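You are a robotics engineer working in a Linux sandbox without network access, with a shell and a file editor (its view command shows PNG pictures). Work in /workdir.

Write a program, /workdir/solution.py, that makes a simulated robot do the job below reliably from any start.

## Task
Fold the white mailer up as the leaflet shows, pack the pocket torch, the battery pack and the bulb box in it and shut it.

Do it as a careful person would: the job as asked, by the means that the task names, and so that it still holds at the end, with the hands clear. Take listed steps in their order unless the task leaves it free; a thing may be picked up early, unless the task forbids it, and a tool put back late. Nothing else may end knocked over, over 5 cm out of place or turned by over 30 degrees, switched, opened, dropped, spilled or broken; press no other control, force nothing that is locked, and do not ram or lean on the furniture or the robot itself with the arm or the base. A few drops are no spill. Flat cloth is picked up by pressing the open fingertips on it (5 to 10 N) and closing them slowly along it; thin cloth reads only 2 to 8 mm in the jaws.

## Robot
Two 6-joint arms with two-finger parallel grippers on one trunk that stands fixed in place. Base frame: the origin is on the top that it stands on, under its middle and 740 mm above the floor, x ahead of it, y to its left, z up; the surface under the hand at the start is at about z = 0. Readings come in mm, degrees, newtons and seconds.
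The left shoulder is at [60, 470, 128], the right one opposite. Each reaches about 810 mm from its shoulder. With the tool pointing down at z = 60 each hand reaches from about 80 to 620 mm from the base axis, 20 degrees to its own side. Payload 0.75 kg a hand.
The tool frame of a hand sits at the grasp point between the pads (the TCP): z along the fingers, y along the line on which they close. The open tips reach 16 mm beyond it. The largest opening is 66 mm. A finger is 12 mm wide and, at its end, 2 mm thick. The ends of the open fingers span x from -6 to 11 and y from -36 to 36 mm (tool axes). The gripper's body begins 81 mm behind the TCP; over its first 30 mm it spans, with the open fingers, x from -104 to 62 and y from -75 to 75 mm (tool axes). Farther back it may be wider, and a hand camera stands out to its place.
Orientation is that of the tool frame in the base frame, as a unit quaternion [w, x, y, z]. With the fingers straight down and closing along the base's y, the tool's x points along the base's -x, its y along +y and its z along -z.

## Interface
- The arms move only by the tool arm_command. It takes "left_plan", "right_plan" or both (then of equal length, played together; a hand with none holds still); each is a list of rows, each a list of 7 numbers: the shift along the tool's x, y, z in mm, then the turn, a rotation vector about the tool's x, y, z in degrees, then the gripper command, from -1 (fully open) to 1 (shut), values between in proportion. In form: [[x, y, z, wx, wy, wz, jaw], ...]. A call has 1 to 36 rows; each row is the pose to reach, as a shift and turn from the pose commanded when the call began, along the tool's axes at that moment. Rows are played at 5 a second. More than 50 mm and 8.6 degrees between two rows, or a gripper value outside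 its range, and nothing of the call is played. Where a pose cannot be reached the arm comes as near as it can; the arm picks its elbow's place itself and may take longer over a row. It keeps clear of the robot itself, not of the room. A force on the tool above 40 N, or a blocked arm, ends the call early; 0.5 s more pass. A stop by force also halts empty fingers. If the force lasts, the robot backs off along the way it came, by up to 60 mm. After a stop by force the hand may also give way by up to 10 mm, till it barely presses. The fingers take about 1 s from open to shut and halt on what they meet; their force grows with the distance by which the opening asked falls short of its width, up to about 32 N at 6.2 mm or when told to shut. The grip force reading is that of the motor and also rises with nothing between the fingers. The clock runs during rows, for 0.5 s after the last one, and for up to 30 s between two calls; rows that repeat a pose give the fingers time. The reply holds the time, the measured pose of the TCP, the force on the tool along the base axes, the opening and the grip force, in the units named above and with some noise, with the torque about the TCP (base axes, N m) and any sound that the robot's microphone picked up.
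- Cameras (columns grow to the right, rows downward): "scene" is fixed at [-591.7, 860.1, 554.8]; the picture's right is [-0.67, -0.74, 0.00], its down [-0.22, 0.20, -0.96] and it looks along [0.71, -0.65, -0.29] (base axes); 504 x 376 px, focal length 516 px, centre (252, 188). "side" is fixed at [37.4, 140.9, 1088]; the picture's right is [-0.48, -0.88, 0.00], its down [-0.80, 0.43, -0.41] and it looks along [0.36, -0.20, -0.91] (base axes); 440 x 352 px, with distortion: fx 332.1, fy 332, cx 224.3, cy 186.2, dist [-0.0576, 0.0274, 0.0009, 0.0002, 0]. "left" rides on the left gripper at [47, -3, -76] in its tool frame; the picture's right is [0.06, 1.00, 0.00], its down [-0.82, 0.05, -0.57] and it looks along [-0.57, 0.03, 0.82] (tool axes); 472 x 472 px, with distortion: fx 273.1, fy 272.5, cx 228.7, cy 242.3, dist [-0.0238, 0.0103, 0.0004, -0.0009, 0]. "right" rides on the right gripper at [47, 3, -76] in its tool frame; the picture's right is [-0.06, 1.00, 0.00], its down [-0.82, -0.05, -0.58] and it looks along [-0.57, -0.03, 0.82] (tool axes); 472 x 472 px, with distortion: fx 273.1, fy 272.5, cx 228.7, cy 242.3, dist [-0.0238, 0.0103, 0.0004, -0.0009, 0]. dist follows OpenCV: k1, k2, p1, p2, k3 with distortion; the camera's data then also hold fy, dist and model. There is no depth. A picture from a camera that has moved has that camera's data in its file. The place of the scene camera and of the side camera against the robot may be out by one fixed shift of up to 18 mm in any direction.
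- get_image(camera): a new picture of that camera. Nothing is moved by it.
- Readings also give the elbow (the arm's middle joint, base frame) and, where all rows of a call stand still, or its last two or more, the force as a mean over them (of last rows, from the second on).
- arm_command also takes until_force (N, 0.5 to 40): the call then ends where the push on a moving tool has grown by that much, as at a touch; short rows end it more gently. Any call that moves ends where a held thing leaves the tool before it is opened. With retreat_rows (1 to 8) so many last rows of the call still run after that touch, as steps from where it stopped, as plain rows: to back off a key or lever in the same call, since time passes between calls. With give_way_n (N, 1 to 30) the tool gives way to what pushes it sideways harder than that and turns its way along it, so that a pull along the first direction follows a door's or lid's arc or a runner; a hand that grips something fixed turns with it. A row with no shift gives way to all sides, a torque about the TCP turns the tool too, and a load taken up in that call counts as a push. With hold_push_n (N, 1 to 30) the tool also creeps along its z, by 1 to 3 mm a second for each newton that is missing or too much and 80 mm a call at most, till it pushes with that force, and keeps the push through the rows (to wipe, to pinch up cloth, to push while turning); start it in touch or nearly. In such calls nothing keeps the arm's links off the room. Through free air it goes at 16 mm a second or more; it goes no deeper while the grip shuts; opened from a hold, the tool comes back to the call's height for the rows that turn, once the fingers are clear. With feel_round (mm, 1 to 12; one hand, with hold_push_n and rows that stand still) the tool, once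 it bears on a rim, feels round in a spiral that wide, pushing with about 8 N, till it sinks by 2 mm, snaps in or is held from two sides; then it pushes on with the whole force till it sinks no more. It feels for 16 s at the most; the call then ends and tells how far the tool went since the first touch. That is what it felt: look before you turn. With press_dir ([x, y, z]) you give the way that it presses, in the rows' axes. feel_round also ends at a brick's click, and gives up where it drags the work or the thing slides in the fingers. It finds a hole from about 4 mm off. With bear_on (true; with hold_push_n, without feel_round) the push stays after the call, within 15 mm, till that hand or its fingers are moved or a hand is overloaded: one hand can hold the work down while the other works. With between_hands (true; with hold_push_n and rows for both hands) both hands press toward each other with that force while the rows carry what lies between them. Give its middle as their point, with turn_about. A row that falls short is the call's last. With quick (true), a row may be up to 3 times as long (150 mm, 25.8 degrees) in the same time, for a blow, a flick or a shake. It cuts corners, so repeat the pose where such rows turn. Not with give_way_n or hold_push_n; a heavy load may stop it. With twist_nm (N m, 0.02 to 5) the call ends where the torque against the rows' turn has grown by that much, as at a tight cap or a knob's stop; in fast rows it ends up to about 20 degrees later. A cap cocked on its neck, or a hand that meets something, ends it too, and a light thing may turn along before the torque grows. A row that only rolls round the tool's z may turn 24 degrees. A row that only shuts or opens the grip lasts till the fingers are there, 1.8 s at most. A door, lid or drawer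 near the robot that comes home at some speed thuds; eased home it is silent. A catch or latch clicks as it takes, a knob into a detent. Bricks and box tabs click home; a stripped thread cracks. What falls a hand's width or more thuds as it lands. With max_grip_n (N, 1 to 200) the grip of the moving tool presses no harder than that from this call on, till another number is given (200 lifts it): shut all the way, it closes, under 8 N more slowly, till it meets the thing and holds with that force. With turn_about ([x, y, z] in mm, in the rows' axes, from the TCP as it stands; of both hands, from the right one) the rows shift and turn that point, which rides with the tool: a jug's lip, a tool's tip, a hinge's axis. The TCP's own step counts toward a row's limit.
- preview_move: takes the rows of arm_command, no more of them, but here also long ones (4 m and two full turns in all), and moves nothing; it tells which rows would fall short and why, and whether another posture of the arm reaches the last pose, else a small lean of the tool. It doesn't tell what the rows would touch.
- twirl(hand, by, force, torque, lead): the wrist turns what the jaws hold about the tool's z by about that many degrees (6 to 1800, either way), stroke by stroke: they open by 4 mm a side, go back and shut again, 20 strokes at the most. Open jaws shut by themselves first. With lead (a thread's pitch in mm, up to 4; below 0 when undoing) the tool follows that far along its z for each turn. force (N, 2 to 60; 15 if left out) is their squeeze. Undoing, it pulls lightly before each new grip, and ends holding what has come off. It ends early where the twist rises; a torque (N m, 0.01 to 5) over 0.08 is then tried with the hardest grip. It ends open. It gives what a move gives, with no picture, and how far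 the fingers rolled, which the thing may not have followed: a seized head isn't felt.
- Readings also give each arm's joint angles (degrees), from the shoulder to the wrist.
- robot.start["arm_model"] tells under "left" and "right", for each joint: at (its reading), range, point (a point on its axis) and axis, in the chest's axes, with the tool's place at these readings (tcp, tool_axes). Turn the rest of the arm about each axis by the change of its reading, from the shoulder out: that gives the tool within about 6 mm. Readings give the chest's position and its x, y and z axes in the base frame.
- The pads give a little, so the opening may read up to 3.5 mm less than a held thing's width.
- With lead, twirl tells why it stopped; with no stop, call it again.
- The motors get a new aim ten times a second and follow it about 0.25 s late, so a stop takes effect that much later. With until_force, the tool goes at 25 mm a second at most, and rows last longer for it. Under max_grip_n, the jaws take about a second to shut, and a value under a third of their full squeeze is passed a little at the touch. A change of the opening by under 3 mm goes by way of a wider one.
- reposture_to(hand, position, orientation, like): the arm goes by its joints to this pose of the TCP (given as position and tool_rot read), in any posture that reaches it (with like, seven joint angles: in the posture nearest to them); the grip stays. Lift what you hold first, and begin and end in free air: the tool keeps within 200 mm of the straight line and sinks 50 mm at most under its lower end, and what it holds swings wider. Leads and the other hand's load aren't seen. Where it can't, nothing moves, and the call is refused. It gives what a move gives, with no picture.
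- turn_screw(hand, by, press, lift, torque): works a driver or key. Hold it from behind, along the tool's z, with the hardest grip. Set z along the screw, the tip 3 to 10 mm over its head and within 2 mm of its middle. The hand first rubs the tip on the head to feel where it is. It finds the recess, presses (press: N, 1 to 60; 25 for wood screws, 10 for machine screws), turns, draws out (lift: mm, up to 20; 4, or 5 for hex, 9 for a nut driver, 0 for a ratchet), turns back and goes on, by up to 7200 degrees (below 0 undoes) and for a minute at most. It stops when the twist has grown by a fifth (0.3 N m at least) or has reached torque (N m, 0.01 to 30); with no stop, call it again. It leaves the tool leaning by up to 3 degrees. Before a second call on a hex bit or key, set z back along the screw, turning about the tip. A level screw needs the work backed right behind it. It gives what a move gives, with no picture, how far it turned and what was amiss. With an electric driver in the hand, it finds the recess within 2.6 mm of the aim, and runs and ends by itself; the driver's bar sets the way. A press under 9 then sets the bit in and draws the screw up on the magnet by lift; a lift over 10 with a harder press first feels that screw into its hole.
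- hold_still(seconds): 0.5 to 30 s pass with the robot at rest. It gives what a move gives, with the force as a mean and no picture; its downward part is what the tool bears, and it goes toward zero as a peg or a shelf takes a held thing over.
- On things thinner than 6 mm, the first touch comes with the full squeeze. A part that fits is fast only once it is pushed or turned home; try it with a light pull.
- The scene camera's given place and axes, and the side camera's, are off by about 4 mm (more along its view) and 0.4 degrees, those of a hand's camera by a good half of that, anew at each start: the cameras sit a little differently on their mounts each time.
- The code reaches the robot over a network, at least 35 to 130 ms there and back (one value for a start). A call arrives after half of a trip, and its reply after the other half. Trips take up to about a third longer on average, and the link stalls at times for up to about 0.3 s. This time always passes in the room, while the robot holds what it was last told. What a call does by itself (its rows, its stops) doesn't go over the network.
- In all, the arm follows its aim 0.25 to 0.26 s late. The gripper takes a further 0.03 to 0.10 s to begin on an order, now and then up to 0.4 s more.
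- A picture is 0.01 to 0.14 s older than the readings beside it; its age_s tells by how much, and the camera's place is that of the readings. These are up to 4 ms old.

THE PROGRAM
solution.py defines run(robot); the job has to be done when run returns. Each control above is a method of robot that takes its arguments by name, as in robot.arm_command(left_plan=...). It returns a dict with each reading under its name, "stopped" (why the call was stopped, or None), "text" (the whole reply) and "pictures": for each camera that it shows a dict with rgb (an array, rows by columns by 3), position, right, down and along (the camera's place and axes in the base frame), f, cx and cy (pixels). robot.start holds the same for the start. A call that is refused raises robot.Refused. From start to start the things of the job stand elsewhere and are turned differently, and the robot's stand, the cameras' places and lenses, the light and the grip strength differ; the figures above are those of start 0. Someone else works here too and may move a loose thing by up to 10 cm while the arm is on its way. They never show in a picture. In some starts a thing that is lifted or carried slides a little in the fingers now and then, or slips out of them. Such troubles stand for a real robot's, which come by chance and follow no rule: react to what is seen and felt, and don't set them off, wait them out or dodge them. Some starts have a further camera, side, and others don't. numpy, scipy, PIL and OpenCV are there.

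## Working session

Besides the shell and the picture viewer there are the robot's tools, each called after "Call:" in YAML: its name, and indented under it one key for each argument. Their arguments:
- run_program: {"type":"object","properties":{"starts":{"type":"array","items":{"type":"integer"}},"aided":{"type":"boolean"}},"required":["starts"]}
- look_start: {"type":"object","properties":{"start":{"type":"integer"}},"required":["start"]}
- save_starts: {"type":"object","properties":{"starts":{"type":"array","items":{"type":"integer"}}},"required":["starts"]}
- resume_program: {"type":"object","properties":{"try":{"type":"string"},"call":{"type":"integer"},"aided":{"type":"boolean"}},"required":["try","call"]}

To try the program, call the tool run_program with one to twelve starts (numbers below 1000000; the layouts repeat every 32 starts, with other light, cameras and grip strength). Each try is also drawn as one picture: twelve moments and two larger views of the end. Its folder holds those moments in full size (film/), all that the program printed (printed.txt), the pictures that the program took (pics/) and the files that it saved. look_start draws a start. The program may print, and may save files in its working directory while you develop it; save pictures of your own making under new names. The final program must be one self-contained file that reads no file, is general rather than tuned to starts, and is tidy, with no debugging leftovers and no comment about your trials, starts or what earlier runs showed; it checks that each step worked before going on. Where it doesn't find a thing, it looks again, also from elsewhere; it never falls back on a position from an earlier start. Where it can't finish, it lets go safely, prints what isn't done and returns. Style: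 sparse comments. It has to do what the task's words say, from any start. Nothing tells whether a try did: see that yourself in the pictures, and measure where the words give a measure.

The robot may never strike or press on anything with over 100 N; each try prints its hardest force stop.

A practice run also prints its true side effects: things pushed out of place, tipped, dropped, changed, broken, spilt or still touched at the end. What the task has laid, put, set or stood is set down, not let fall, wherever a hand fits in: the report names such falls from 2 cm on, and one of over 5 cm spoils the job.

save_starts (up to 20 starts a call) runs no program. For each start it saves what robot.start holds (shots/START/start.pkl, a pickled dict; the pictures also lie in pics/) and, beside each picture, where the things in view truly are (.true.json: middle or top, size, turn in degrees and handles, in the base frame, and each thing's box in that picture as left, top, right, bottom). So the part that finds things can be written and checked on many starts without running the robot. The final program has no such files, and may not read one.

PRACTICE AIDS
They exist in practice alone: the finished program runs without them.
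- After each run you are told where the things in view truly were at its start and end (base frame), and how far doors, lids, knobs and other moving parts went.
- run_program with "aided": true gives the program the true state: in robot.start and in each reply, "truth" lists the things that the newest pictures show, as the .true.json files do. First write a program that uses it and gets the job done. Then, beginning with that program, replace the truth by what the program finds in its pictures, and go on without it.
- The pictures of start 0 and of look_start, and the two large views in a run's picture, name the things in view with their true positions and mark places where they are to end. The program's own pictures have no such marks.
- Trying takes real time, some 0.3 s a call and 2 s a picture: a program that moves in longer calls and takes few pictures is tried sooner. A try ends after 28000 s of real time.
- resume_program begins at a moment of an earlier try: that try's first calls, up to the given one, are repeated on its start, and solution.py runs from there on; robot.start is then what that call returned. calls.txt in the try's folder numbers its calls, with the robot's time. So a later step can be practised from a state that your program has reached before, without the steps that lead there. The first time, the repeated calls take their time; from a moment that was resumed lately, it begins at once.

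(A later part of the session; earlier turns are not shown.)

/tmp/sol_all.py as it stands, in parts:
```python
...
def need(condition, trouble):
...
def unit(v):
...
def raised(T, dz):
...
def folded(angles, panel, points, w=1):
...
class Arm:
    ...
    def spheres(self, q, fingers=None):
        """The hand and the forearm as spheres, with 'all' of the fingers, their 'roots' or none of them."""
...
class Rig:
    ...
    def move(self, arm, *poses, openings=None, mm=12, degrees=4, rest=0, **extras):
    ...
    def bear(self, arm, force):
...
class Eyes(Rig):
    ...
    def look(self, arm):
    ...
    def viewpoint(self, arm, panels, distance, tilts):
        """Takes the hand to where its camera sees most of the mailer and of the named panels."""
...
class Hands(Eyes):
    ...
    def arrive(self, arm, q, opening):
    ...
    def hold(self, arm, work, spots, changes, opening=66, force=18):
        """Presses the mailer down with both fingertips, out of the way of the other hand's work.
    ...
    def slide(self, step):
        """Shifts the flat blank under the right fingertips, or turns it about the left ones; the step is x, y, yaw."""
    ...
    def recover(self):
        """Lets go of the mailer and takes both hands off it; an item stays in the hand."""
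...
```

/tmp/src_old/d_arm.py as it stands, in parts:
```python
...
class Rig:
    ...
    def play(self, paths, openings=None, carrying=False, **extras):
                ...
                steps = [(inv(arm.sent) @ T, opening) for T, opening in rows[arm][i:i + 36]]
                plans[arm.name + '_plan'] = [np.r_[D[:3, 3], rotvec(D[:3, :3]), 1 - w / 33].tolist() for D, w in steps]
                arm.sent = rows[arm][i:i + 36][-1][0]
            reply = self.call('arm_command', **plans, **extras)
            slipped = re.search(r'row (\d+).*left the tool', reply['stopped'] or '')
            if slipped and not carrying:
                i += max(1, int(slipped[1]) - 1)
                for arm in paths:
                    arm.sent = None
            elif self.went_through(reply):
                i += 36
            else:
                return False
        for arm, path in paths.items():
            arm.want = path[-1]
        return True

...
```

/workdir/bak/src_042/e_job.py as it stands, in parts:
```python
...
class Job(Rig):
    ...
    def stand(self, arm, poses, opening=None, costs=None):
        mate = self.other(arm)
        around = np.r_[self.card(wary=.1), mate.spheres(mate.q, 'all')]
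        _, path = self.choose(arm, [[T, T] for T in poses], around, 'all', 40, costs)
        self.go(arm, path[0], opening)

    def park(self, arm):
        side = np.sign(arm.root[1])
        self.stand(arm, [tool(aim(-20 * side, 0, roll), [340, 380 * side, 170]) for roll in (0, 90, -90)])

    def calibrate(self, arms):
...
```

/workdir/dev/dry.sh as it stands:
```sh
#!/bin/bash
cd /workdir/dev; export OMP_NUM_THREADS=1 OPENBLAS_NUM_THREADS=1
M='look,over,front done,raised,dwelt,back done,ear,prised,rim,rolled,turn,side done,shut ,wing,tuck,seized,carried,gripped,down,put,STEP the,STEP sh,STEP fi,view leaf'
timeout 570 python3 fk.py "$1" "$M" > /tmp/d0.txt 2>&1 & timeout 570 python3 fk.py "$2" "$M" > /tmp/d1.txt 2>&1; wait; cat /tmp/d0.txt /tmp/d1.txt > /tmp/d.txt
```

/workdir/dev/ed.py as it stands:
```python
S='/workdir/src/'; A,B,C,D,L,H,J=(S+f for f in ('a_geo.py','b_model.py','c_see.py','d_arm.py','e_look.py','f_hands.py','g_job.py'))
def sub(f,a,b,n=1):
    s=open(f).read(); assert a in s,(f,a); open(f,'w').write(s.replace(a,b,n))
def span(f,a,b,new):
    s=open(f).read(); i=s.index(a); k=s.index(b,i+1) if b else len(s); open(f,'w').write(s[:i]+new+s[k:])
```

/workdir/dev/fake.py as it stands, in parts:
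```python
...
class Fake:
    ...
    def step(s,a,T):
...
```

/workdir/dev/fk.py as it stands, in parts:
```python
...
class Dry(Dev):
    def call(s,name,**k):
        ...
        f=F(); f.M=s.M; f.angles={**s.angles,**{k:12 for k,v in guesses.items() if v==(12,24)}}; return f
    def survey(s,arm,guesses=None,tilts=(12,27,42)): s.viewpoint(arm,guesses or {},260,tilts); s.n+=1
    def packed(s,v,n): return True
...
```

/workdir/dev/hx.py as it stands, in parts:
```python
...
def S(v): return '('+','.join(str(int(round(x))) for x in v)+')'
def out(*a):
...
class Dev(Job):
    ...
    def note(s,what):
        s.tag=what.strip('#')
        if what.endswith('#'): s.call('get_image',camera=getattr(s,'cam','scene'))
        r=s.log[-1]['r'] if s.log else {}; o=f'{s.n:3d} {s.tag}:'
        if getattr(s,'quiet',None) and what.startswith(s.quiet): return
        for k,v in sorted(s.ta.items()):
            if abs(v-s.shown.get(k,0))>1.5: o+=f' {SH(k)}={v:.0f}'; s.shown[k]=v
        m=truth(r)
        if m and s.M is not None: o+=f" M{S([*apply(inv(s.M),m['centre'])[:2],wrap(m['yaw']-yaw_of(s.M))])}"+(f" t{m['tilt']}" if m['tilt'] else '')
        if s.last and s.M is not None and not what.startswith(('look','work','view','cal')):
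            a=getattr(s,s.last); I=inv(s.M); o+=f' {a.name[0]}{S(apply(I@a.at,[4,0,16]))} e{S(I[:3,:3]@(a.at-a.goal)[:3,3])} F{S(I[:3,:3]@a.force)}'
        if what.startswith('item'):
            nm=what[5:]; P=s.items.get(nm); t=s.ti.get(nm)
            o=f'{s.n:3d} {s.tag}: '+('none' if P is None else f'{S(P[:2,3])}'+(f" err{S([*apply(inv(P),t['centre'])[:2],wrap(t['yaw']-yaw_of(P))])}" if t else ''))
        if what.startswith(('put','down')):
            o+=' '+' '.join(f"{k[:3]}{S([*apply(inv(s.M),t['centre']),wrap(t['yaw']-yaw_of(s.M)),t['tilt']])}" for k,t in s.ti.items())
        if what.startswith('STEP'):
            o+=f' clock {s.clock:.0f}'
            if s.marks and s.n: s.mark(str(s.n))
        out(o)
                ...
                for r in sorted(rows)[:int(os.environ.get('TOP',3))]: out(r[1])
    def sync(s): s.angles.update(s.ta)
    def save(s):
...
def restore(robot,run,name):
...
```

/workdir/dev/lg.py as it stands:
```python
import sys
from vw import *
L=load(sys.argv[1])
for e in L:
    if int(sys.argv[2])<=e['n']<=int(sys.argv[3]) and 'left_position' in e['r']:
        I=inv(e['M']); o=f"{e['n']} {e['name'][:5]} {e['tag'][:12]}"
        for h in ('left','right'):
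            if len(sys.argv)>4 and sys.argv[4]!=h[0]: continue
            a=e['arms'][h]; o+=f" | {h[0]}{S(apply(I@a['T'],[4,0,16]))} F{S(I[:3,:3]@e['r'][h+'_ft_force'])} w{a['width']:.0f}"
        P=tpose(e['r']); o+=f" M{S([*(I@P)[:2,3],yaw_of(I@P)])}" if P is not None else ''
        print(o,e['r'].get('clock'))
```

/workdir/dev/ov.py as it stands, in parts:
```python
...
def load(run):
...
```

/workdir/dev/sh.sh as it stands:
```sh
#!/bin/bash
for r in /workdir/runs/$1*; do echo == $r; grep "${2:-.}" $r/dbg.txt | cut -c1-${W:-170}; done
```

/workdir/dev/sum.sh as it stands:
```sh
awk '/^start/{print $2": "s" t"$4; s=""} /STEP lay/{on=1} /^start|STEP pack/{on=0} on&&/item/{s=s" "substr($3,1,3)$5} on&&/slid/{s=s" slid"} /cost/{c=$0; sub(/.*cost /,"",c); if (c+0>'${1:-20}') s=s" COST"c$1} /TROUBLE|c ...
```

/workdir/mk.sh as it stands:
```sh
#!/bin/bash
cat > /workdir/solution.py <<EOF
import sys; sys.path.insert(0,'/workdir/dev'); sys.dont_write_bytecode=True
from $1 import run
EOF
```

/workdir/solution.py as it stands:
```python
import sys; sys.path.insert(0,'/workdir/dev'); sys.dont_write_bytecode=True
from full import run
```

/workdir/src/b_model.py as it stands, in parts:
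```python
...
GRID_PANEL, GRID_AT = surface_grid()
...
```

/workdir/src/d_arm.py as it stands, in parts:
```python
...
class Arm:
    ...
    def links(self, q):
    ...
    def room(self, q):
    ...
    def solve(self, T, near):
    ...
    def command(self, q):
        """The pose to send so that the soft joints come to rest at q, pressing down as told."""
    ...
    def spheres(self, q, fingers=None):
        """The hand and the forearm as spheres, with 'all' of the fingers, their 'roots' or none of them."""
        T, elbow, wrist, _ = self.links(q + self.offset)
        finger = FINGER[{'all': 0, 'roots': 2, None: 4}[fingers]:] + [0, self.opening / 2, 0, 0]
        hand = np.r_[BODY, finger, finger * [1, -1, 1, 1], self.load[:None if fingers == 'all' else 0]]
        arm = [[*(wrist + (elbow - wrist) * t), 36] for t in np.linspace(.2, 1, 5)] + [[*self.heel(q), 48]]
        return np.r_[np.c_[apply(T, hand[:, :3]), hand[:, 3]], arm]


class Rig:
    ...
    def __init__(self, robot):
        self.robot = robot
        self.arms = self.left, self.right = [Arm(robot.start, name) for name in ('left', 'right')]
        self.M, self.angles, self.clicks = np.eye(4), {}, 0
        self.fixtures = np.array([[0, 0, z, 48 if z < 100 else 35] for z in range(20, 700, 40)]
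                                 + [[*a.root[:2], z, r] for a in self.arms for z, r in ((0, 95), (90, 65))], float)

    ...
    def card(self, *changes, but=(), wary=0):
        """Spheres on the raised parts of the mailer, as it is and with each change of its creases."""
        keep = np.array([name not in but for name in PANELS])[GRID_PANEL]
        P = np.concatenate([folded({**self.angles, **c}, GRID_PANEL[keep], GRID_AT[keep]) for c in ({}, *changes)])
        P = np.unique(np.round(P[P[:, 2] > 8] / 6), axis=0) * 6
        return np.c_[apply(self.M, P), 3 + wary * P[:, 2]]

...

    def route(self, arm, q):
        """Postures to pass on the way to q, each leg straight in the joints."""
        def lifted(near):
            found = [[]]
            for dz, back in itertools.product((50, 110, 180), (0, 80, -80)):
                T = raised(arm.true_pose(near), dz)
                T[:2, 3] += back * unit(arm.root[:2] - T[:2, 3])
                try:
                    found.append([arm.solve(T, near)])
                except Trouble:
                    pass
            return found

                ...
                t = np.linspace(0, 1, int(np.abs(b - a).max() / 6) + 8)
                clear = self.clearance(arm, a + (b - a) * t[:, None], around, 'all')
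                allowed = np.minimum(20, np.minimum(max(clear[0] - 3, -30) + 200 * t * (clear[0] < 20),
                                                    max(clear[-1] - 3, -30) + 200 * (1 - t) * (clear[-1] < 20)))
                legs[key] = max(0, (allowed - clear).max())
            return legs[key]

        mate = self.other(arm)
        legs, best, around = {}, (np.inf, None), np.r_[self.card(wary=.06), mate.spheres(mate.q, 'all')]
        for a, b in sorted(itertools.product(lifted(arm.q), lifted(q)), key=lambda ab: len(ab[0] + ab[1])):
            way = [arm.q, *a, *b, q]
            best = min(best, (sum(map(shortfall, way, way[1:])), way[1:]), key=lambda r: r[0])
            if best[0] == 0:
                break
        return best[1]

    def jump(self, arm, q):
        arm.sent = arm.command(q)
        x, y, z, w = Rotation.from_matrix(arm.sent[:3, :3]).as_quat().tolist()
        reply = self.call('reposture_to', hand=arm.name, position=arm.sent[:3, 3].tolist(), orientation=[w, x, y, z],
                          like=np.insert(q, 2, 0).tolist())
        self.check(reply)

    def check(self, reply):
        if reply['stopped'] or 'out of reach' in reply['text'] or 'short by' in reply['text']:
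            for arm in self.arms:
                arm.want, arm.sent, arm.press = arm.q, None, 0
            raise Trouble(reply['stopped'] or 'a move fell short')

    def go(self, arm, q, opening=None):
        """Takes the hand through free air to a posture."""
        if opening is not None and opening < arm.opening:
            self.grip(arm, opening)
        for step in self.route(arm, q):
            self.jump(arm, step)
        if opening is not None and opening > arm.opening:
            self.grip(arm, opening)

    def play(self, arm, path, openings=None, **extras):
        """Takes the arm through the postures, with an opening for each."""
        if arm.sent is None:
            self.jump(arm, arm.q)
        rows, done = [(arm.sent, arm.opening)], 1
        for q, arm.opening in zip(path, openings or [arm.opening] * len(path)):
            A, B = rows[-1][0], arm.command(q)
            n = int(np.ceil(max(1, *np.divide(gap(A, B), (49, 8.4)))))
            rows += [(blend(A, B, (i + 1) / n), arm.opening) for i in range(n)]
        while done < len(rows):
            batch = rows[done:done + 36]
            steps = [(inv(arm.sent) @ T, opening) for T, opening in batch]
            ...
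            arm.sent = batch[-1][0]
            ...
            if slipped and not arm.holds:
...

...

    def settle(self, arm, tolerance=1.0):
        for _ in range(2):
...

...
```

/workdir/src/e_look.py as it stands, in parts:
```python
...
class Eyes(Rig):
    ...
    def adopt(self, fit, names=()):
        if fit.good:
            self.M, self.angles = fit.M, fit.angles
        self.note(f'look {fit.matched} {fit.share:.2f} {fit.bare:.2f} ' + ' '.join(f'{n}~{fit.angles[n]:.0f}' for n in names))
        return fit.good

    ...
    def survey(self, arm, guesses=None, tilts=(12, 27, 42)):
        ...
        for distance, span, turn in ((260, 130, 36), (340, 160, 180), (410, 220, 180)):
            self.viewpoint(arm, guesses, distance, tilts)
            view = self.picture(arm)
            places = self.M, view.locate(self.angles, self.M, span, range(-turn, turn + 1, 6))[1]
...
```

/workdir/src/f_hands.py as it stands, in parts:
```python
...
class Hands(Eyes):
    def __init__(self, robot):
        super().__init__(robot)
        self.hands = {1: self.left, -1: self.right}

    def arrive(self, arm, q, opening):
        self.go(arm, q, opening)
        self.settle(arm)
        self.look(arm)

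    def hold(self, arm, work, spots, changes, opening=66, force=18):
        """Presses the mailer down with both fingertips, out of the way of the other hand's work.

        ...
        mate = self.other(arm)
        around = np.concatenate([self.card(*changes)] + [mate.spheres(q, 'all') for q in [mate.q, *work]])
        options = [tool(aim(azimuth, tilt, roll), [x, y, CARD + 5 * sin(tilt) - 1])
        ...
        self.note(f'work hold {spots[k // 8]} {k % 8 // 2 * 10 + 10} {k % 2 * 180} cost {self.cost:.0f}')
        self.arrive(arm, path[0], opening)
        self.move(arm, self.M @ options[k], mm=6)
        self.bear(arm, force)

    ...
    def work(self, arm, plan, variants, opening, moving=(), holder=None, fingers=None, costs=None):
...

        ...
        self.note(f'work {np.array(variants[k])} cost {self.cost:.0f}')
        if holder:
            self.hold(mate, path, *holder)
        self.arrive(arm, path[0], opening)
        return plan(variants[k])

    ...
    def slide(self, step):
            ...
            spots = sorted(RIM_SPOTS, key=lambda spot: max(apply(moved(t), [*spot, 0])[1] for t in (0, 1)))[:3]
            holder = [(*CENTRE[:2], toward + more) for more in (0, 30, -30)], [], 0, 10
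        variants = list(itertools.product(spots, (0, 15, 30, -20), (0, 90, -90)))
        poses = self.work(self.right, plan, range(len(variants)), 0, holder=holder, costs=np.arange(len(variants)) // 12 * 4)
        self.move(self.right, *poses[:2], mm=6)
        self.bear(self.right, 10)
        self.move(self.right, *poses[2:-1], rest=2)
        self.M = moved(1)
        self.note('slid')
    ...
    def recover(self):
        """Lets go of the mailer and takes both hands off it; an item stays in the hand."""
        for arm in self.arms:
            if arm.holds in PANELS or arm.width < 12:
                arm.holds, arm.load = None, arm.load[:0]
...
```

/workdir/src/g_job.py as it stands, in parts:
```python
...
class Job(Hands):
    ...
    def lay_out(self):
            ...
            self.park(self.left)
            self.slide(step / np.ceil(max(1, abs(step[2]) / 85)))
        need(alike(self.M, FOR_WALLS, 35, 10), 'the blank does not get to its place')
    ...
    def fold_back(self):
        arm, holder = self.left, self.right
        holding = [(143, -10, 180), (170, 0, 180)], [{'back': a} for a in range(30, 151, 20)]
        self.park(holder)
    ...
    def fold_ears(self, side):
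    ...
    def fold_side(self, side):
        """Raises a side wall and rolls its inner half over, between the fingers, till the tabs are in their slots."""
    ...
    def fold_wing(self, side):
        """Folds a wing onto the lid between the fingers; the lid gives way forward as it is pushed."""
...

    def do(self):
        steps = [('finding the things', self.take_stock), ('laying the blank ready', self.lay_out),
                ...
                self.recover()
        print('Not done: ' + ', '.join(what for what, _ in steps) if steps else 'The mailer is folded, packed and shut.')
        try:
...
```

View /workdir/pics/a.png

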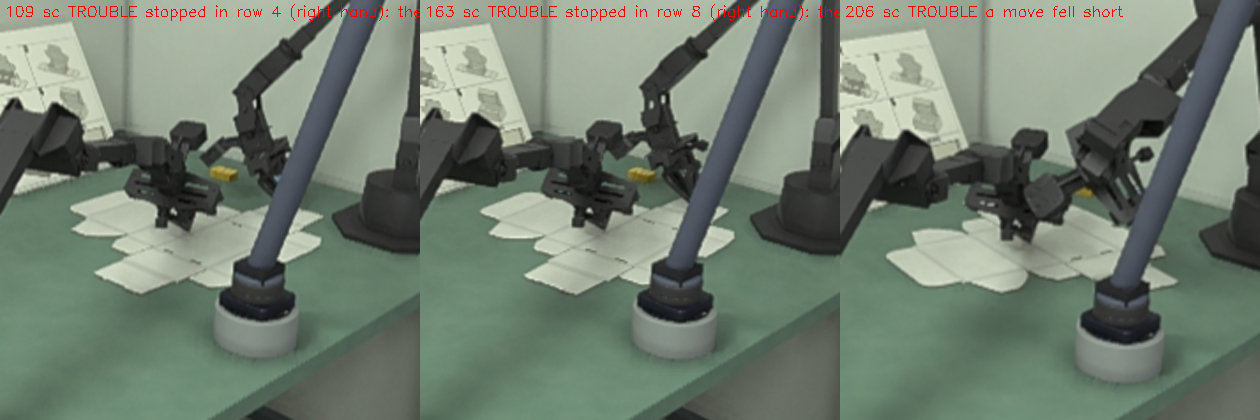

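```bash
cd /workdir; python3 - <<'E'
import sys; sys.path.insert(0,'dev')
from ed import *
sub(D,"    def settle(self","""    def lean_on(self, arm, T, force):
        \"\"\"Feels for the surface near the pose and presses on it; gives how much higher it lies.\"\"\"
        for dz in (2.5, 1.2, 0, -1.5):
            self.move(arm, raised(T, dz), mm=6)
            if arm.force[2] > 10:
                break
        arm.press, higher = force, min(3, (arm.at - T)[2, 3])
        self.move(arm, raised(T, higher))
        return higher

    def settle(self""")
sub(H,"        self.move(arm, self.M @ options[k], mm=6)\n        self.bear(arm, force)","        self.lean_on(arm, self.M @ options[k], force)")
sub(H,"""        self.move(self.right, *poses[:2], mm=6)
        self.bear(self.right, 10)
        self.move(self.right, *poses[2:-1], rest=2)
""","""        self.move(self.right, poses[0])
        higher = self.lean_on(self.right, poses[1], 10)
        self.move(self.right, *[raised(T, higher) for T in poses[2:-1]], rest=2)
""")
sub(H,"[], 0, 10","[], 0, 14")
sub(H,"""        if holder:
            self.hold(mate, path, *holder)
        self.arrive(arm, path[0], opening)
""","""        self.go(arm, path[0], opening)
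        if holder:
            self.hold(mate, path, *holder)
        self.settle(arm)
        self.look(arm)
""")
sub(H,"""    def arrive(self, arm, q, opening):
        self.go(arm, q, opening)
        self.settle(arm)
        self.look(arm)

""","")
sub(H,"        self.arrive(arm, path[0], opening)\n        self.lean_on","        self.go(arm, path[0], opening)\n        self.settle(arm)\n        self.look(arm)\n        self.lean_on")
sub(H,"[mate.spheres(q, 'all') for q in [mate.q, *work]]","[mate.spheres(q, 'all') for q in work]")
E
grep -n "holder" src/g_job.py | cut -c1-150
cat > dev/res.py <<'E'
from hx import *
import traceback,json
def run(robot):
    c=json.load(open('/workdir/dev/res.json')); j=restore(robot,c['run'],c['call']); j.marks=True
    try:
        if c.get('code'): exec(c['code'])
        else: j.do(j.step,c.get('last',99))
    except Exception: out(traceback.format_exc()); raise
    finally: j.save()
E
cat > rs.sh <<'E'
#!/bin/bash
# rs.sh run call [last step]
echo "{\"run\":\"$1\",\"call\":$2,\"last\":${3:-99}}" > /workdir/dev/res.json; /workdir/mk.sh res
E
chmod +x rs.sh; python3 - <<'E'
import sys; sys.path.insert(0,'/workdir/dev')
from ed import *
span(J,"    def do(self):","        print('Not done","""    def steps(self):
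        return [('finding the things', self.take_stock), ('laying the blank ready', self.lay_out),
                ('the front wall', self.fold_front), ('the back wall', self.fold_back),
                ('the left ears', lambda: self.fold_ears(1)), ('the right ears', lambda: self.fold_ears(-1)),
                ('the right wall', lambda: self.fold_side(-1)), ('the left wall', lambda: self.fold_side(1)),
                ('packing', self.pack), ('the left wing', lambda: self.fold_wing(1)), ('the tuck flap', self.bend_tuck),
                ('the right wing', lambda: self.fold_wing(-1)), ('shutting', self.shut)]

    def do(self):
        steps, failures = self.steps(), 0
        while steps and failures < 4:
            try:
                self.note(f'STEP {steps[0][0]}')
                steps[0][1]()
                steps, failures = steps[1:], 0
            except (Trouble, self.robot.Refused) as trouble:
                print(f'At {steps[0][0]}: {trouble}')
                self.note(f'TROUBLE {trouble}#')
                failures += 1
                self.recover()
""")
sub(H,"        self.hands = {1: self.left, -1: self.right}\n","        self.hands, self.inside = {1: self.left, -1: self.right}, set()\n")
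X='/workdir/dev/hx.py'
sub(X,"            o+=f' clock","            s.step=[n for n,_ in Job.steps(s)].index(what[5:])\n            o+=f' clock")
sub(X,"    def sync(s)","    def steps(s): return Job.steps(s)[getattr(s,'first',0):getattr(s,'lastt',99)+1]\n    def sync(s)")
sub('/workdir/dev/res.py',"else: j.do(j.step,c.get('last',99))","else: j.first=j.step; j.lastt=c['last']; j.do()")
E
./mk.sh full; dev/dry.sh '[0]' '[9]'; sh dev/sum.sh
```

```text
45:    def sweep(self, arm, track, moving, turns=(0,), rolls=(90, -90), leans=(0,), holder=None):
54:        return self.work(arm, plan, list(itertools.product(turns, rolls, leans)), abs(track[0][3]), moving, holder)
78:                if self.holder(name) or distance(item_spheres(name, self.seek(name)), keep_off) < 0:
89:        arm, holder = self.right, self.left
90:        self.park(holder)
96:            poses = self.sweep(arm, self.arc('front', 30, rows), FRONT, (0, 20, -20), holder=holding)
104:            self.lift_off(holder)
105:            self.park(holder)
110:        arm, holder = self.left, self.right
112:        self.park(holder)
117:            poses = self.sweep(arm, self.arc('back', -20, rows, 66), BACK, (0, 20, -20), holder=holding)
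126:            poses = self.sweep(arm, self.arc('back', -45, rows), BACK, (0, 15, -15), holder=holding)
134:            self.lift_off(holder)
136:            self.survey(holder, {'back': (35, 65), 'lid': (), 'tuck': ()})
0:  poc(424,51) poc(495,115) bul(358,-428) bul(495,-395) slid slid slid slid COST27:275 COST29:316 COST26:367 t842
9:     close 15 left -3 STEP finding the things poc(318,93) poc(525,205) bat(334,-423) bat(225,-500) slid slid slid COST41:157 COST41close    close 161 right -2 work hold (170, 0, 180) 30 0 cost 41 COST41close    close 1
```

```bash
cd /workdir; sed -i 's/\[(143, -10, 180), (170, 0, 180)\]/[(143, -10, 180), (170, 0, 180), (143, -20, 130)]/' src/g_job.py; WHY=30 TOP=1 dev/dry.sh '[21]' '[9]'; grep -B1 "cost [3-9][0-9]\|close" /tmp/d.txt | sed 's/np.[a-z]*64//g' | cut -c1-140; ./mk.sh full
```

```text
      0 fast 0 room 35 q5 65 clear -3 at 0/3 sph16 -3 vs (-202,297,300) q(89,35,66,-2,65,79)
   close 15 left -3 STEP finding the things
--
      12 fast 3 room 20 q5 98 clear -3 at 2/3 sph5 -3 vs (288,8,66) q(39,49,54,19,101,-141)
157 work hold (170, 0, 180) 30 0 cost 41:
   close 161 right -2 work hold (170, 0, 180) 30 0 cost 41
   close 162 right -3 work hold (170, 0, 180) 30 0 cost 41
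   close 163 right -3 work hold (170, 0, 180) 30 0 cost 41
   close 164 right -3 work hold (170, 0, 180) 30 0 cost 41
   close 165 right -3 work hold (170, 0, 180) 30 0 cost 41
```

Call:
run_program:
  starts: [0]
  aided: true

```text
start 0: the program ran to its end; ended at 517 s after 389 calls; force stops 0; side effects: none; picture: runs/046_start0/film.png
truly, at the start (base frame, mm): white mailer middle [230.0, -233.0, 2.0], turned -92.0 degrees; pocket torch middle [424.0, 51.0, 9.0], turned 81.0 degrees; white mailer inside top [234.0, -233.0, 3.0], turned -92.0 degrees; battery pack middle [329.0, -509.0, 8.0], turned -26.0 degrees; bulb box middle [358.0, -428.0, 8.0], turned 8.0 degrees; lens disc middle [408.0, 435.0, 9.0], turned -90.0 degrees; reflector cup middle [328.0, 435.0, 12.0], turned -90.0 degrees; driver block middle [503.0, 440.0, 13.0], turned -90.0 degrees; lens disc middle [408.0, 360.0, 9.0], turned -90.0 degrees; alloy thumb nut middle [483.0, 380.0, 9.0], turned 90.0 degrees; reflector cup middle [328.0, 360.0, 12.0], turned -90.0 degrees; lamp module middle [258.0, 435.0, 8.0], turned -90.0 degrees; lamp module middle [258.0, 360.0, 8.0], turned -90.0 degrees; lens disc middle [408.0, 285.0, 9.0], turned -90.0 degrees; alloy thumb nut middle [533.0, 335.0, 9.0], turned 90.0 degrees; reflector cup middle [328.0, 285.0, 12.0], turned -90.0 degrees
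truly, at the end (base frame, mm): white mailer middle [201.0, -75.0, 46.0], turned 7.0 degrees; pocket torch middle [490.0, 132.0, 9.0], turned 52.0 degrees; white mailer inside top [201.0, -72.0, 44.0], turned 7.0 degrees; battery pack middle [329.0, -509.0, 8.0], turned -26.0 degrees; bulb box middle [434.0, -453.0, 8.0], turned 2.0 degrees; reflector cup middle [328.0, 360.0, 12.0], turned -90.0 degrees; reflector cup middle [328.0, 435.0, 12.0], turned -90.0 degrees; lens disc middle [408.0, 360.0, 9.0], turned -90.0 degrees; lens disc middle [408.0, 435.0, 9.0], turned -90.0 degrees; lamp module middle [258.0, 360.0, 8.0], turned -90.0 degrees; lamp module middle [258.0, 435.0, 8.0], turned -90.0 degrees; reflector cup middle [328.0, 285.0, 12.0], turned -90.0 degrees; lens disc middle [408.0, 285.0, 9.0], turned -90.0 degrees; alloy thumb nut middle [483.0, 380.0, 9.0], turned 90.0 degrees; lamp module middle [258.0, 285.0, 8.0], turned -90.0 degrees; driver block middle [503.0, 440.0, 13.0], turned -90.0 degrees
truly, parts that move: white mailer back wall turns from 90 (shut) to 0 (open) degrees: -0 at the start, -0 to 113.7 on the way, 57.5 at the end; white mailer right back ear turns from 90 (shut) to 0 (open) degrees: 0 at the start, 0 to 0.4 on the way, 0.4 at the end; white mailer right outer wall turns from 90 (shut) to 0 (open) degrees: -0 at the start, -0 to 0.9 on the way, 0.9 at the end; white mailer front wall turns from 90 (shut) to 0 (open) degrees: 0 at the start, 0 to 147.2 on the way, 85.5 at the end; white mailer lid turns from 90 (shut) to 0 (open) degrees: -0 at the start, -1.1 to 10.5 on the way, 0 at the end; white mailer left back ear turns from 90 (shut) to 0 (open) degrees: 0 at the start, 0 to 1 on the way, 1 at the end; white mailer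 right wall top turns from 90 (shut) to 0 (open) degrees: 0 at the start, -0.3 to 1.1 on the way, 1.1 at the end; white mailer left outer wall turns from 90 (shut) to 0 (open) degrees: -0 at the start, -0.4 to 0.6 on the way, -0.4 at the end
At laying the blank ready: it found no way there; nothing moved
At laying the blank ready: it found no way there; nothing moved
At laying the blank ready: it found no way there; nothing moved
At the back wall: a move fell short
At the back wall: it found no way there; nothing moved
At the back wall: the mailer is not made out
At the back wall: the mailer is not made out
Not done: the back wall, the left ears, the right ears, the right wall, the left wall, packing, the left wing, the tuck flap, the right wing, shutting
```

```bash
cd /workdir; dev/sh.sh 046 | sed 's/np.[a-z]*64//g' | tail -n +30
```

```text
 74 view steps [-12.8  37.    0.    0.    0.   92.5 -57.  136.    0. ]: M(-2,-4,0)
 74 work 9 cost 1: M(-2,-4,0)
 80 look 27 0.56 0.00 : M(-2,-4,0)
 85 slid: M(8,1,0) r(6,58,5) e(6,4,2) F(9,-1,12)
 89 look 621 0.80 0.00 : M(-3,-5,0)
 89 view steps [  0.    0.    0.    0.    0.   91.5 -61.6 144.1   0. ]: M(-3,-5,0)
 89 work 9 cost 2: M(-3,-5,0)
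 91 TROUBLE it found no way there; nothing moved: M(-3,-5,0) r(75,69,142) e(-152,139,66) F(0,0,-2)
  95 !!  right hand out of reach, approached as far as the arm can: row 13 (row 13: joint 5 at its end (1 is at the shoulder); short by 7.0 mm and 1.0 degrees)
 97 STEP laying the blank ready: M(-3,-5,0) r(-41,89,232) e(-1,0,0) F(-2,2,1) clock 128
100 look 629 0.81 0.00 : M(-3,-4,0)
100 view steps [  0.    0.    0.    0.    0.   91.5 -61.4 144.2   0. ]: M(-3,-4,0)
100 work 9 cost 2: M(-3,-4,0)
102 TROUBLE it found no way there; nothing moved: M(-3,-4,0) r(85,72,140) e(-142,142,64) F(-3,3,0)
  106 !!  right hand out of reach, approached as far as the arm can: row 13 (row 13: joint 5 at its end (1 is at the shoulder); short by 8.0 mm and 1.0 degrees)
108 STEP laying the blank ready: M(-3,-4,0) r(-33,98,227) e(-2,0,0) F(1,0,0) clock 142
111 look 627 0.81 0.00 : M(-3,-4,0)
111 view steps [  0.    0.    0.    0.    0.   91.5 -61.4 144.1   0. ]: M(-3,-4,0)
111 work 9 cost 2: M(-3,-4,0)
113 TROUBLE it found no way there; nothing moved: M(-3,-4,0) r(85,71,140) e(-142,142,64) F(-2,3,0)
  117 !!  right hand out of reach, approached as far as the arm can: row 13 (row 13: joint 5 at its end (1 is at the shoulder); short by 8.0 mm and 1.0 degrees)
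119 STEP laying the blank ready: M(-3,-4,0) r(-32,98,228) e(-1,-1,1) F(5,-4,-3) clock 156
122 look 626 0.80 0.00 : M(-3,-4,-1)
122 view steps [  0.    0.    0.    0.    0.   91.5 -61.4 144.1   0. ]: M(-3,-4,-1)
122 work 9 cost 2: M(-3,-4,-1)
125 work hold ((0), (54), (15.232582933373081)) 40 0 cost 5: M(-3,-4,-1)
131 look 135 0.88 0.00 : M(-4,-7,0)
139 look 106 0.83 0.00 : M(-2,-1,-1)
144 slid: M(-5,19,-16) r(191,-4,5) e(-2,-3,1) F(-4,-11,14)
152 look 599 0.79 0.00 : M(-4,-3,0)
152 view steps [  0.    0.    0.    0.    0.   61.6 -81.9 140.    0. ]: M(-4,-3,0)
152 work 11 cost 2: M(-4,-3,0)
155 work hold ((0), (54), (-13.071152279461316)) 40 0 cost 4: M(-4,-3,0)
160 look 113 0.94 0.00 : M(-7,-3,0)
168 look 101 0.75 0.00 : M(-3,-2,1)
174 slid: M(2,9,-16) r(105,-87,3) e(-1,-4,0) F(-9,-6,9)
181 look 482 0.87 0.00 : M(-3,1,0)
181 view steps [  0.    0.    0.    0.    0.   15.5 -99.  132.    0. ]: M(-3,1,0)
181 work 2 cost 1: M(-3,1,0)
183 work hold ((0), (54), (-55.79362246226131)) 40 0 cost 4: M(-3,1,0)
188 look 126 0.94 0.00 : M(-6,3,-1)
196 look 129 0.94 0.00 : M(-3,2,0)
203 slid: M(-1,5,-5) r(105,-84,3) e(-1,-2,0) F(-9,-6,11)
210 look 494 0.95 0.00 : M(-3,2,0)
210 view steps [   0.     0.     0.     0.     0.     4.7 -106.2  129.2    0. ]: M(-3,2,0)
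210 work 2 cost 1: M(-3,2,0)
212 work hold ((0), (54), (-65.40856627162987)) 40 0 cost 4: M(-3,2,0)
217 look 151 0.85 0.00 : M(-6,4,-1)
225 look 150 0.96 0.00 : M(-4,3,0)
232 slid: M(-3,3,-2) r(103,-83,3) e(-3,-1,0) F(-10,-5,13)
239 look 511 0.94 0.00 : M(-3,3,0)
239 view steps [   0.     0.     0.     0.     0.     1.8 -108.7  127.     0. ]: M(-3,3,0)
239 work 2 cost 1: M(-3,3,0)
244 look 14 1.00 0.00 : M(-3,3,0)
251 slid: M(16,-11,3) r(8,51,4) e(8,-3,1) F(1,-8,9)
255 look 462 0.83 0.00 : M(-5,1,0)
255 view steps [  0.    0.    0.    0.    0.   -1.3 -15.7  12.4   0. ]: M(-5,1,0)
255 work 5 cost 2: M(-5,1,0)
261 look 20 0.78 0.00 : M(-5,1,0)
268 slid: M(6,-3,1) r(8,50,4) e(8,-4,0) F(2,-6,8)
273 look 472 0.88 0.00 : M(-6,2,0)
273 view steps [ 0.   0.   0.   0.   0.  -2.3 -7.4  4.   0. ]: M(-6,2,0)
273 STEP the front wall: M(-6,2,0) r(64,-41,107) e(0,0,-2) F(1,1,2) clock 350
275 look 552 0.81 0.00 front~1: M(-6,1,-1)
275 work -1 cost 2: M(-6,1,-1)
278 look 303 0.93 0.00 : M(-4,2,0)
282 prised 60.3: front=40 M(-3,1,0) r(40,-77,22) e(0,1,2) F(-2,-6,15)
285 look 323 0.92 0.00 front~16: front=17 M(-3,2,0)
285 work [20 90  0] cost 13: M(-3,2,0)
288 work hold (15, 38, -90) 30 0 cost 3: M(-3,2,0)
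292 look 122 0.98 0.00 : M(-5,4,0)
300 look 277 0.96 0.00 : M(-4,3,0)
303 over: front=147 fe+=-28 fe-=-28 M(-3,5,1) r(32,-14,27) e(2,-2,2) F(-5,-12,9)
305 front done: front=88 fe+=-13 fe-=-13 M(-3,5,1) r(30,-129,86) e(0,2,1) F(3,1,-3)
311 look 594 0.77 0.00 front~87 front ear+~-12 front ear-~-12: M(-7,0,0)
311 STEP the back wall: M(-7,0,0) r(-127,42,108) e(-1,1,-1) F(0,2,2) clock 417
314 look 568 0.81 0.00 back~0 tuck~-1: M(-5,2,0)
314 work -1 cost 2: M(-5,2,0)
319 look 139 1.00 0.00 : M(-6,2,0)
323 prised 45.5: tuck=15 M(-6,3,0) l(0,236,18) e(0,-1,-2) F(0,5,7)
326 look 138 0.99 0.00 tuck~15: M(-6,3,0)
326 work [  0 -90   0] cost 4: M(-6,3,0)
327 work hold (170, 0, 180) 30 180 cost 8: M(-6,3,0)
331 look 155 0.81 0.00 : M(-7,4,0)
339 look 265 0.85 0.00 : M(-6,2,0)
  342 !!  left hand out of reach, approached as far as the arm can: row 2 (row 2: the arm would meet the other arm; short by 11.0 mm and 1.0 degrees)
343 TROUBLE a move fell short: back=113 lid=10 tuck=22 M(-5,1,0) l(21,-87,199) e(0,0,0) F(-3,13,-2)
  345 !!  left hand out of reach, approached as far as the arm can: row 1 (row 1: the arm would meet the other arm; short by 10.0 mm and 1.0 degrees)
349 STEP the back wall: M(-5,1,0) r(172,-5,57) e(0,-2,-5) F(0,1,-3) clock 475
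352 look 376 0.82 0.00 back~72 tuck~17: back=71 lid=2 tuck=17 M(-3,4,0)
352 work [-15  90   0] cost 17: M(-3,4,0)
355 TROUBLE it found no way there; nothing moved: back=56 lid=-1 tuck=8 M(-29,25,-14) t8 l(-30,155,344) e(-53,-79,236) F(-1,2,-5)
  356 !!  heard: thud
358 STEP the back wall: front=86 M(12,67,-3) t58 r(96,-261,222) e(1,-2,-2) F(0,0,-4) clock 487
361 look 5 0.01 0.60 back~75 tuck~17: M(12,67,-3) t58
364 look 89 0.14 0.37 back~37 tuck~20: M(12,67,-3) t58
366 look 334 0.34 0.19 back~1 tuck~15: M(12,67,-3) t58
367 TROUBLE the mailer is not made out: M(12,67,-3) t58 l(-23,139,306) e(2,-1,2) F(2,-9,4)
369 STEP the back wall: M(12,67,-3) t58 r(97,-261,225) e(1,-2,1) F(1,0,-2) clock 500
372 look 3 0.01 0.60 back~72 tuck~17: M(12,67,-3) t58
375 look 91 0.14 0.37 back~37 tuck~25: M(12,67,-3) t58
377 look 343 0.35 0.19 back~1 tuck~15: M(12,67,-3) t58
378 TROUBLE the mailer is not made out: M(12,67,-3) t58 l(-23,139,305) e(3,-1,1) F(3,-9,3)
```

```bash
cd /workdir; sed -n '89,93p;353,357p' runs/046_start0/calls.txt | cut -c1-330; python3 dev/lg.py 046 131 146; python3 dev/lg.py 046 339 346; cat > /tmp/t6.py <<'E'
import sys; sys.path.insert(0,'/workdir/dev')
from vw import *
for run,n,m in (('046',342,31),('045',205,31)):
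    L=load(run); j=pickle.load(open(glob.glob(f'/workdir/runs/{run}*/mark_{m}.pkl')[0],'rb')); e=[e for e in L if e['n']==n][0]
    P=[a.spheres(e['arms'][a.name]['q'],'all') for a in j.arms]; D=cdist(P[0][:,:3],P[1][:,:3])-P[0][:,3:]-P[1][:,3]
    print(run,[S(e['arms'][h]['q']) for h in('left','right')],[(np.unravel_index(k,D.shape),round(D.ravel()[k])) for k in D.ravel().argsort()[:5]])
L=load('046')
for e in L:
    if e['n'] in (88,89,90,352,353,354,355): print(e['n'],e['name'],[S(e['arms'][h]['q']) for h in('left','right')],[S(e['arms'][h]['want']) for h in('left','right')])
E
python3 /tmp/t6.py | sed 's/np.int64//g'; R=330 python3 dev/sheet.py 046 '91,343,355,367' 380 4
```

```text
89 115.9 s get_image
90 118.5 s arm_command
91 118.8 s get_image
92 119.7 s arm_command
93 121.3 s arm_command
353 481.5 s arm_command
354 483.3 s reposture_to
355 483.6 s get_image
356 484.6 s arm_command
357 485.4 s arm_command
132 arm_c look 135 0.8 | l(2,55,13) F(-3,-2,2) w0 | r(191,-2,25) F(0,-1,1) w0 M(-4,-7,0) 173.1
133 arm_c look 135 0.8 | l(1,55,8) F(1,0,2) w0 | r(191,-2,25) F(0,0,1) w0 M(-4,-7,0) 173.9
134 arm_c look 135 0.8 | l(1,55,6) F(-5,-2,3) w0 | r(191,-2,24) F(0,0,1) w0 M(-4,-7,0) 174.8
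135 arm_c look 135 0.8 | l(1,56,7) F(4,1,2) w0 | r(191,-2,24) F(1,0,1) w0 M(-3,-7,0) 175.6
136 arm_c look 135 0.8 | l(0,55,6) F(-1,-1,5) w0 | r(191,-2,25) F(0,-1,1) w0 M(-5,-7,0) 176.4
137 arm_c look 135 0.8 | l(-1,55,6) F(-2,-1,5) w0 | r(188,0,27) F(0,-1,-3) w0 M(-5,-7,0) 177.5
138 arm_c look 135 0.8 | l(-1,55,6) F(-3,-1,4) w0 | r(188,-1,25) F(2,-4,0) w0 M(-5,-7,0) 178.6
140 arm_c look 106 0.8 | l(3,61,6) F(-3,0,5) w0 | r(187,2,26) F(-2,4,-1) w0 M(-2,-1,-1) 179.6
141 arm_c look 106 0.8 | l(3,61,6) F(-2,-1,6) w0 | r(188,0,5) F(0,1,8) w0 M(-2,-1,-1) 181.1
142 arm_c look 106 0.8 | l(3,61,6) F(-2,0,5) w0 | r(188,0,5) F(1,0,17) w0 M(-2,-1,-1) 181.9
143 arm_c look 106 0.8 | l(3,61,6) F(-1,0,6) w0 | r(188,0,5) F(1,1,4) w0 M(-2,-1,-1) 182.8
144 arm_c look 106 0.8 | l(-1,70,6) F(1,2,6) w0 | r(175,151,5) F(5,-11,14) w0 M(22,26,29) 187.8
145 arm_c slid | l(9,62,23) F(0,1,-4) w0 | r(192,-3,5) F(-3,-10,12) w0 M(-5,19,-16) 189.1
146 arm_c slid | l(9,62,24) F(0,1,-3) w0 | r(192,1,28) F(0,0,-3) w0 M(-5,19,-16) 190.3
340 arm_c look 265 0.8 | l(21,234,26) F(-3,8,2) w66 | r(172,-3,6) F(1,2,8) w66 M(-5,1,0) 459.4
341 arm_c look 265 0.8 | l(21,-77,205) F(-4,11,-1) w66 | r(172,-3,6) F(0,2,7) w66 M(-5,1,0) 467.2
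342 arm_c look 265 0.8 | l(21,-87,199) F(-3,13,-2) w66 | r(172,-3,6) F(0,1,7) w66 M(-5,1,0) 468.3
344 arm_c TROUBLE a mo | l(21,-87,199) F(-3,12,-2) w66 | r(172,-3,6) F(0,0,7) w66 M(-5,1,0) 469.4
345 arm_c TROUBLE a mo | l(21,-87,199) F(-3,12,-1) w66 | r(172,-3,6) F(0,1,7) w66 M(-5,1,0) 470.3
346 repos TROUBLE a mo | l(21,-87,199) F(-2,11,-2) w66 | r(172,-3,7) F(-1,0,0) w66 M(-5,1,0) 471.3
046 ['(72,41,47,14,43,65)', '(40,56,44,15,105,36)'] [(((12), (20)), 34), (((13), (19)), 36), (((13), (20)), 36), (((12), (19)), 37), (((14), (19)), 37)]
045 ['(70,65,32,-4,44,-2)', '(88,18,101,-31,106,22)'] [(((16), (4)), 39), (((7), (4)), 48), (((0), (14)), 50), (((0), (13)), 51), (((0), (12)), 55)]
88 arm_command ['(19,-11,110,-7,82,88)', '(36,7,98,3,98,-41)'] ['(19,-11,110,-6,82,88)', '(37,8,98,3,98,-41)']
89 get_image ['(19,-11,110,-7,82,88)', '(36,7,98,3,98,-41)'] ['(19,-11,110,-6,82,88)', '(37,8,98,3,98,-41)']
90 arm_command ['(19,-11,110,-7,82,88)', '(36,7,98,3,99,-41)'] ['(19,-11,110,-6,82,88)', '(37,8,98,3,98,-41)']
352 get_image ['(73,32,57,16,80,62)', '(19,-10,110,-3,82,-2)'] ['(73,32,57,16,81,62)', '(19,-11,110,-3,82,-2)']
353 arm_command ['(73,32,57,15,81,62)', '(19,-10,110,-3,81,-2)'] ['(73,32,57,16,81,62)', '(19,-11,110,-3,82,-2)']
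354 reposture_to ['(72,23,35,17,109,72)', '(19,-11,110,-3,81,-2)'] ['(72,24,34,17,110,72)', '(19,-11,110,-3,82,-2)']
355 get_image ['(72,23,35,17,109,72)', '(19,-11,110,-3,81,-2)'] ['(57,-5,136,82,32,158)', '(19,-11,110,-3,82,-2)']
```

View /workdir/pics/a.png

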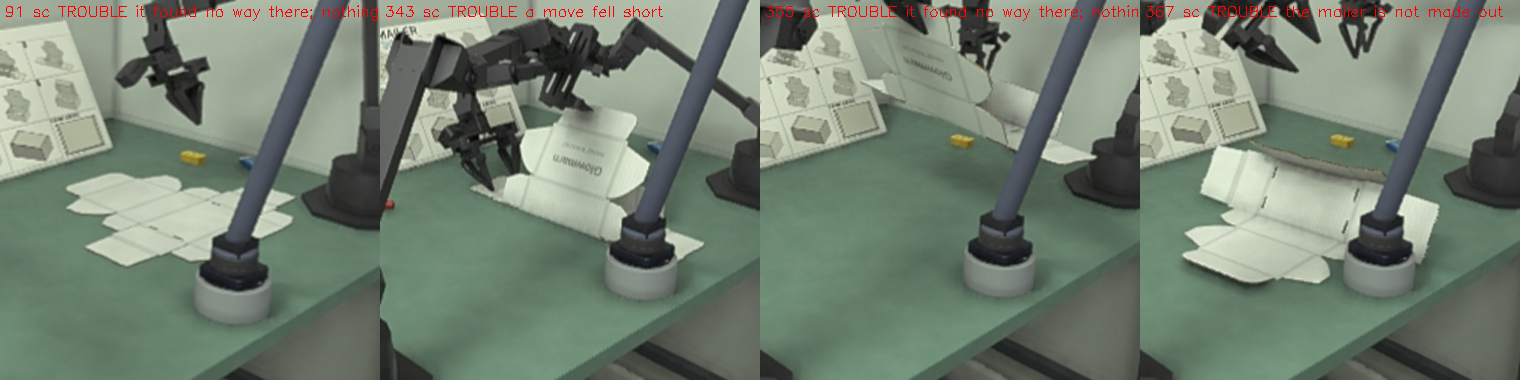

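```bash
cd /workdir; python3 - <<'E'
import sys; sys.path.insert(0,'dev')
from ed import *
sub(D,"""        arm.press, higher = force, min(3, (arm.at - T)[2, 3])
        self.move(arm, raised(T, higher))
""","""        higher = min(3, (arm.at - T)[2, 3])
        arm.want = arm.solve(raised(T, higher), arm.want)
        self.bear(arm, force)
""")
sub(D,"(elbow - wrist) * t), 36] for t in np.linspace(.2, 1, 5)]","(elbow - wrist) * t), 54] for t in np.linspace(.2, 1, 5)]")
sub(D,"self.M, self.angles, self.clicks = np.eye(4), {}, 0","self.M, self.angles, self.doubts, self.clicks = np.eye(4), {}, [], 0")
sub(D,"""        P = np.concatenate([folded({**self.angles, **c}, GRID_PANEL[keep], GRID_AT[keep]) for c in ({}, *changes)])
""","""        P = np.concatenate([folded({**self.angles, **change}, GRID_PANEL[keep], GRID_AT[keep])
                            for change in ({}, *changes, *self.doubts)])
""")
sub(L,"""            self.M, self.angles = fit.M, fit.angles
""","""            self.M, self.angles, self.doubts = fit.M, fit.angles, []
""")
sub(L,"""            self.viewpoint(arm, guesses, distance, tilts)
            view""","""            self.viewpoint(arm, guesses, distance + 50 * bool(self.doubts), tilts)
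            view""")
sub(H,'''an item stays in the hand."""
''','''an item stays in the hand."""
        self.doubts = [{'back': a, 'lid': 0} for a in (45, 70, 90, 110)]
''')
span(D,"    def route(self, arm, q):","        def lifted",'''    def route(self, arm, q, legs):
        """Postures to pass on the way to q, each leg straight in the joints; legs keeps their shortfalls of room."""
''')
sub(D,"""        legs, best, around = {}, (np.inf, None), np.r_[self.card(wary=.06), mate.spheres(mate.q, 'all')]
        for a, b in sorted(itertools.product(lifted(arm.q), lifted(q)), key=lambda ab: len(ab[0] + ab[1])):
            way = [arm.q, *a, *b, q]""","""        best, around = (np.inf, [q]), np.r_[self.card(wary=.06), mate.spheres(mate.q, 'all')]
        for a, b in sorted(itertools.product(lifted(arm.want), lifted(q)), key=lambda ab: len(ab[0] + ab[1])):
            way = [arm.want, *a, *b, q]""")
span(D,"    def jump(self","    def check(",'''    def jump(self, arm, q):
        """Goes to a posture by the joints, and tells whether the robot found a way."""
        before, T = (arm.want, arm.way), arm.command(q)
        x, y, z, w = Rotation.from_matrix(T[:3, :3]).as_quat().tolist()
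        try:
            reply = self.call('reposture_to', hand=arm.name, position=T[:3, 3].tolist(), orientation=[w, x, y, z],
                              like=np.insert(q, 2, 0).tolist())
        except self.robot.Refused as refusal:
            self.note(f'REFUSED {refusal} {before[0]} {q}')
            arm.want, arm.way = before
            return False
        arm.sent = T
        self.check(reply)
        return True

''')
span(D,"        for step in self.route(arm, q):","        if opening is not None and opening > arm","""        legs = {}
        for _ in range(6):
            refused = next((step for step in self.route(arm, q, legs) if not self.jump(arm, step)), None)
            if refused is None:
                break
            legs[arm.want.tobytes() + refused.tobytes()] = 999
        need(refused is None, f'the {arm.name} hand finds no way')
""")
sub(D,"""        if arm.sent is None:
            self.jump(arm, arm.q)
""","""        self.anchor(arm)
""")
sub(D,"""                self.jump(arm, arm.q)
            else:""","""                arm.sent = None
                self.anchor(arm)
            else:""")
sub(D,"    def check(",'''    def anchor(self, arm):
        """Makes the commanded pose known again, as rows count from it."""
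        if arm.sent is None and not self.jump(arm, arm.q):
            arm.sent = arm.links(arm.q)[0]

    def check(''')
sub(H,"[], 0, 14","[], 0, 16")
sub(J,"self.slide(step / np.ceil(max(1, abs(step[2]) / 85)))","self.slide(step / np.ceil(max(1, abs(step[2]) / 85)) + unit(step) * (7, 7, 2))")
sub('/workdir/dev/fk.py',"s.viewpoint(arm,guesses or {},260,tilts); s.n+=1","s.viewpoint(arm,guesses or {},260,tilts); s.n+=1; s.doubts=[]")
E
grep -n "def check" -A6 src/d_arm.py; WHY=22 TOP=1 dev/dry.sh '[0]' '[9]'; grep -B1 "cost [2-9][0-9]\|close\|TROU\|^start" /tmp/d.txt | sed 's/np.[a-z]*64//g' | cut -c1-140; grep "work" /tmp/d0.txt | tail -32 | sed 's/np.[a-z]*64//g' | paste - - - | cut -c1-200
```

```text
224:    def check(self, reply):
225-        if reply['stopped'] or 'out of reach' in reply['text'] or 'short by' in reply['text']:
226-            for arm in self.arms:
227-                arm.want, arm.sent, arm.press = arm.q, None, 0
228-            raise Trouble(reply['stopped'] or 'a move fell short')
229-
230-    def go(self, arm, q, opening=None):
      0 fast 5 room 46 q5 46 clear -2 at 19/31 sph8 -2 vs (-66,48,216) q(36,2,126,3,51,34)
275 work 1 cost 36:
--
      1 fast 6 room 21 q5 56 clear -0 at 18/31 sph8 -0 vs (72,42,204) q(55,23,95,2,60,55)
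316 work -1 cost 33:
--
      1 fast 6 room 22 q5 86 clear 4 at 5/6 sph2 4 vs (12,-54,66) q(52,46,46,21,104,-35)
367 work 90 cost 26:
--
      0 fast 4 room 31 q5 72 clear -6 at 5/6 sph9 -6 vs (-54,42,222) q(59,35,61,3,86,58)
398 work 180 cost 45:
--
      0 fast 4 room 41 q5 64 clear 1 at 5/6 sph8 1 vs (-66,42,216) q(55,23,80,3,79,55)
416 work 180 cost 31:
--
The mailer is folded, packed and shut.
start 0 time 842 calls 545 cpu 18
--
      4 fast 3 room 23 q5 95 clear -4 at 2/3 sph4 -4 vs (120,6,138) q(41,45,61,19,98,-142)
156 work hold (143, -10, 180) 30 0 cost 43:
--
      0 fast 5 room 46 q5 46 clear -2 at 19/31 sph8 -2 vs (-66,48,216) q(36,2,126,3,51,34)
249 work 1 cost 36:
--
      1 fast 6 room 21 q5 56 clear -0 at 18/31 sph8 -0 vs (72,42,204) q(55,23,95,2,60,55)
290 work -1 cost 33:
--
      1 fast 6 room 22 q5 86 clear 4 at 5/6 sph2 4 vs (12,-54,66) q(52,46,46,21,104,-35)
341 work -90 cost 26:
--
      0 fast 4 room 31 q5 72 clear -6 at 5/6 sph9 -6 vs (-54,42,222) q(59,35,61,3,86,58)
372 work 180 cost 46:
--
      0 fast 4 room 41 q5 64 clear 1 at 5/6 sph8 1 vs (-66,42,216) q(55,23,80,3,79,55)
389 work 180 cost 32:
--
The mailer is folded, packed and shut.
start 9 time 806 calls 518 cpu 18
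 92 work 11 cost 2:	 95 work hold ((0), (54), (-1.5000694551627092)) 40 0 cost 5:	119 work 2 cost 1:
136 work 1 cost 3:	146 work [ 20 -90   0] cost 13:	149 work hold (15, 38, -90) 30 180 cost 4:
171 work -1 cost 2:	181 work [  0 -90   0] cost 4:	182 work hold (170, 0, 180) 30 180 cost 15:
195 work [-15 -90   0] cost 15:	212 work [-30   1] cost 7:	223 work [  0 -90   0] cost 17:
231 work [-10 -90   0] cost 14:	247 work [30  1] cost 1:	254 work [ 0 90  0] cost 18:
262 work [10 90  0] cost 14:	275 work 1 cost 36:	285 work [ 0 90  0] cost 17:
309 work [15  1] cost 2:	316 work -1 cost 33:	326 work [  0 -90   0] cost 19:
348 work [30  1] cost 1:	367 work 90 cost 26:	380 work [15  1] cost 2:
398 work 180 cost 45:	416 work 180 cost 31:	431 work [30  1] cost 1:
441 work [ 0 90 15] cost 7:	460 work [-30   1] cost 17:	470 work [40  1] cost 18:
490 work [  0 -90 -15] cost 8:	511 work [  0 -90  30] cost 5:	
```

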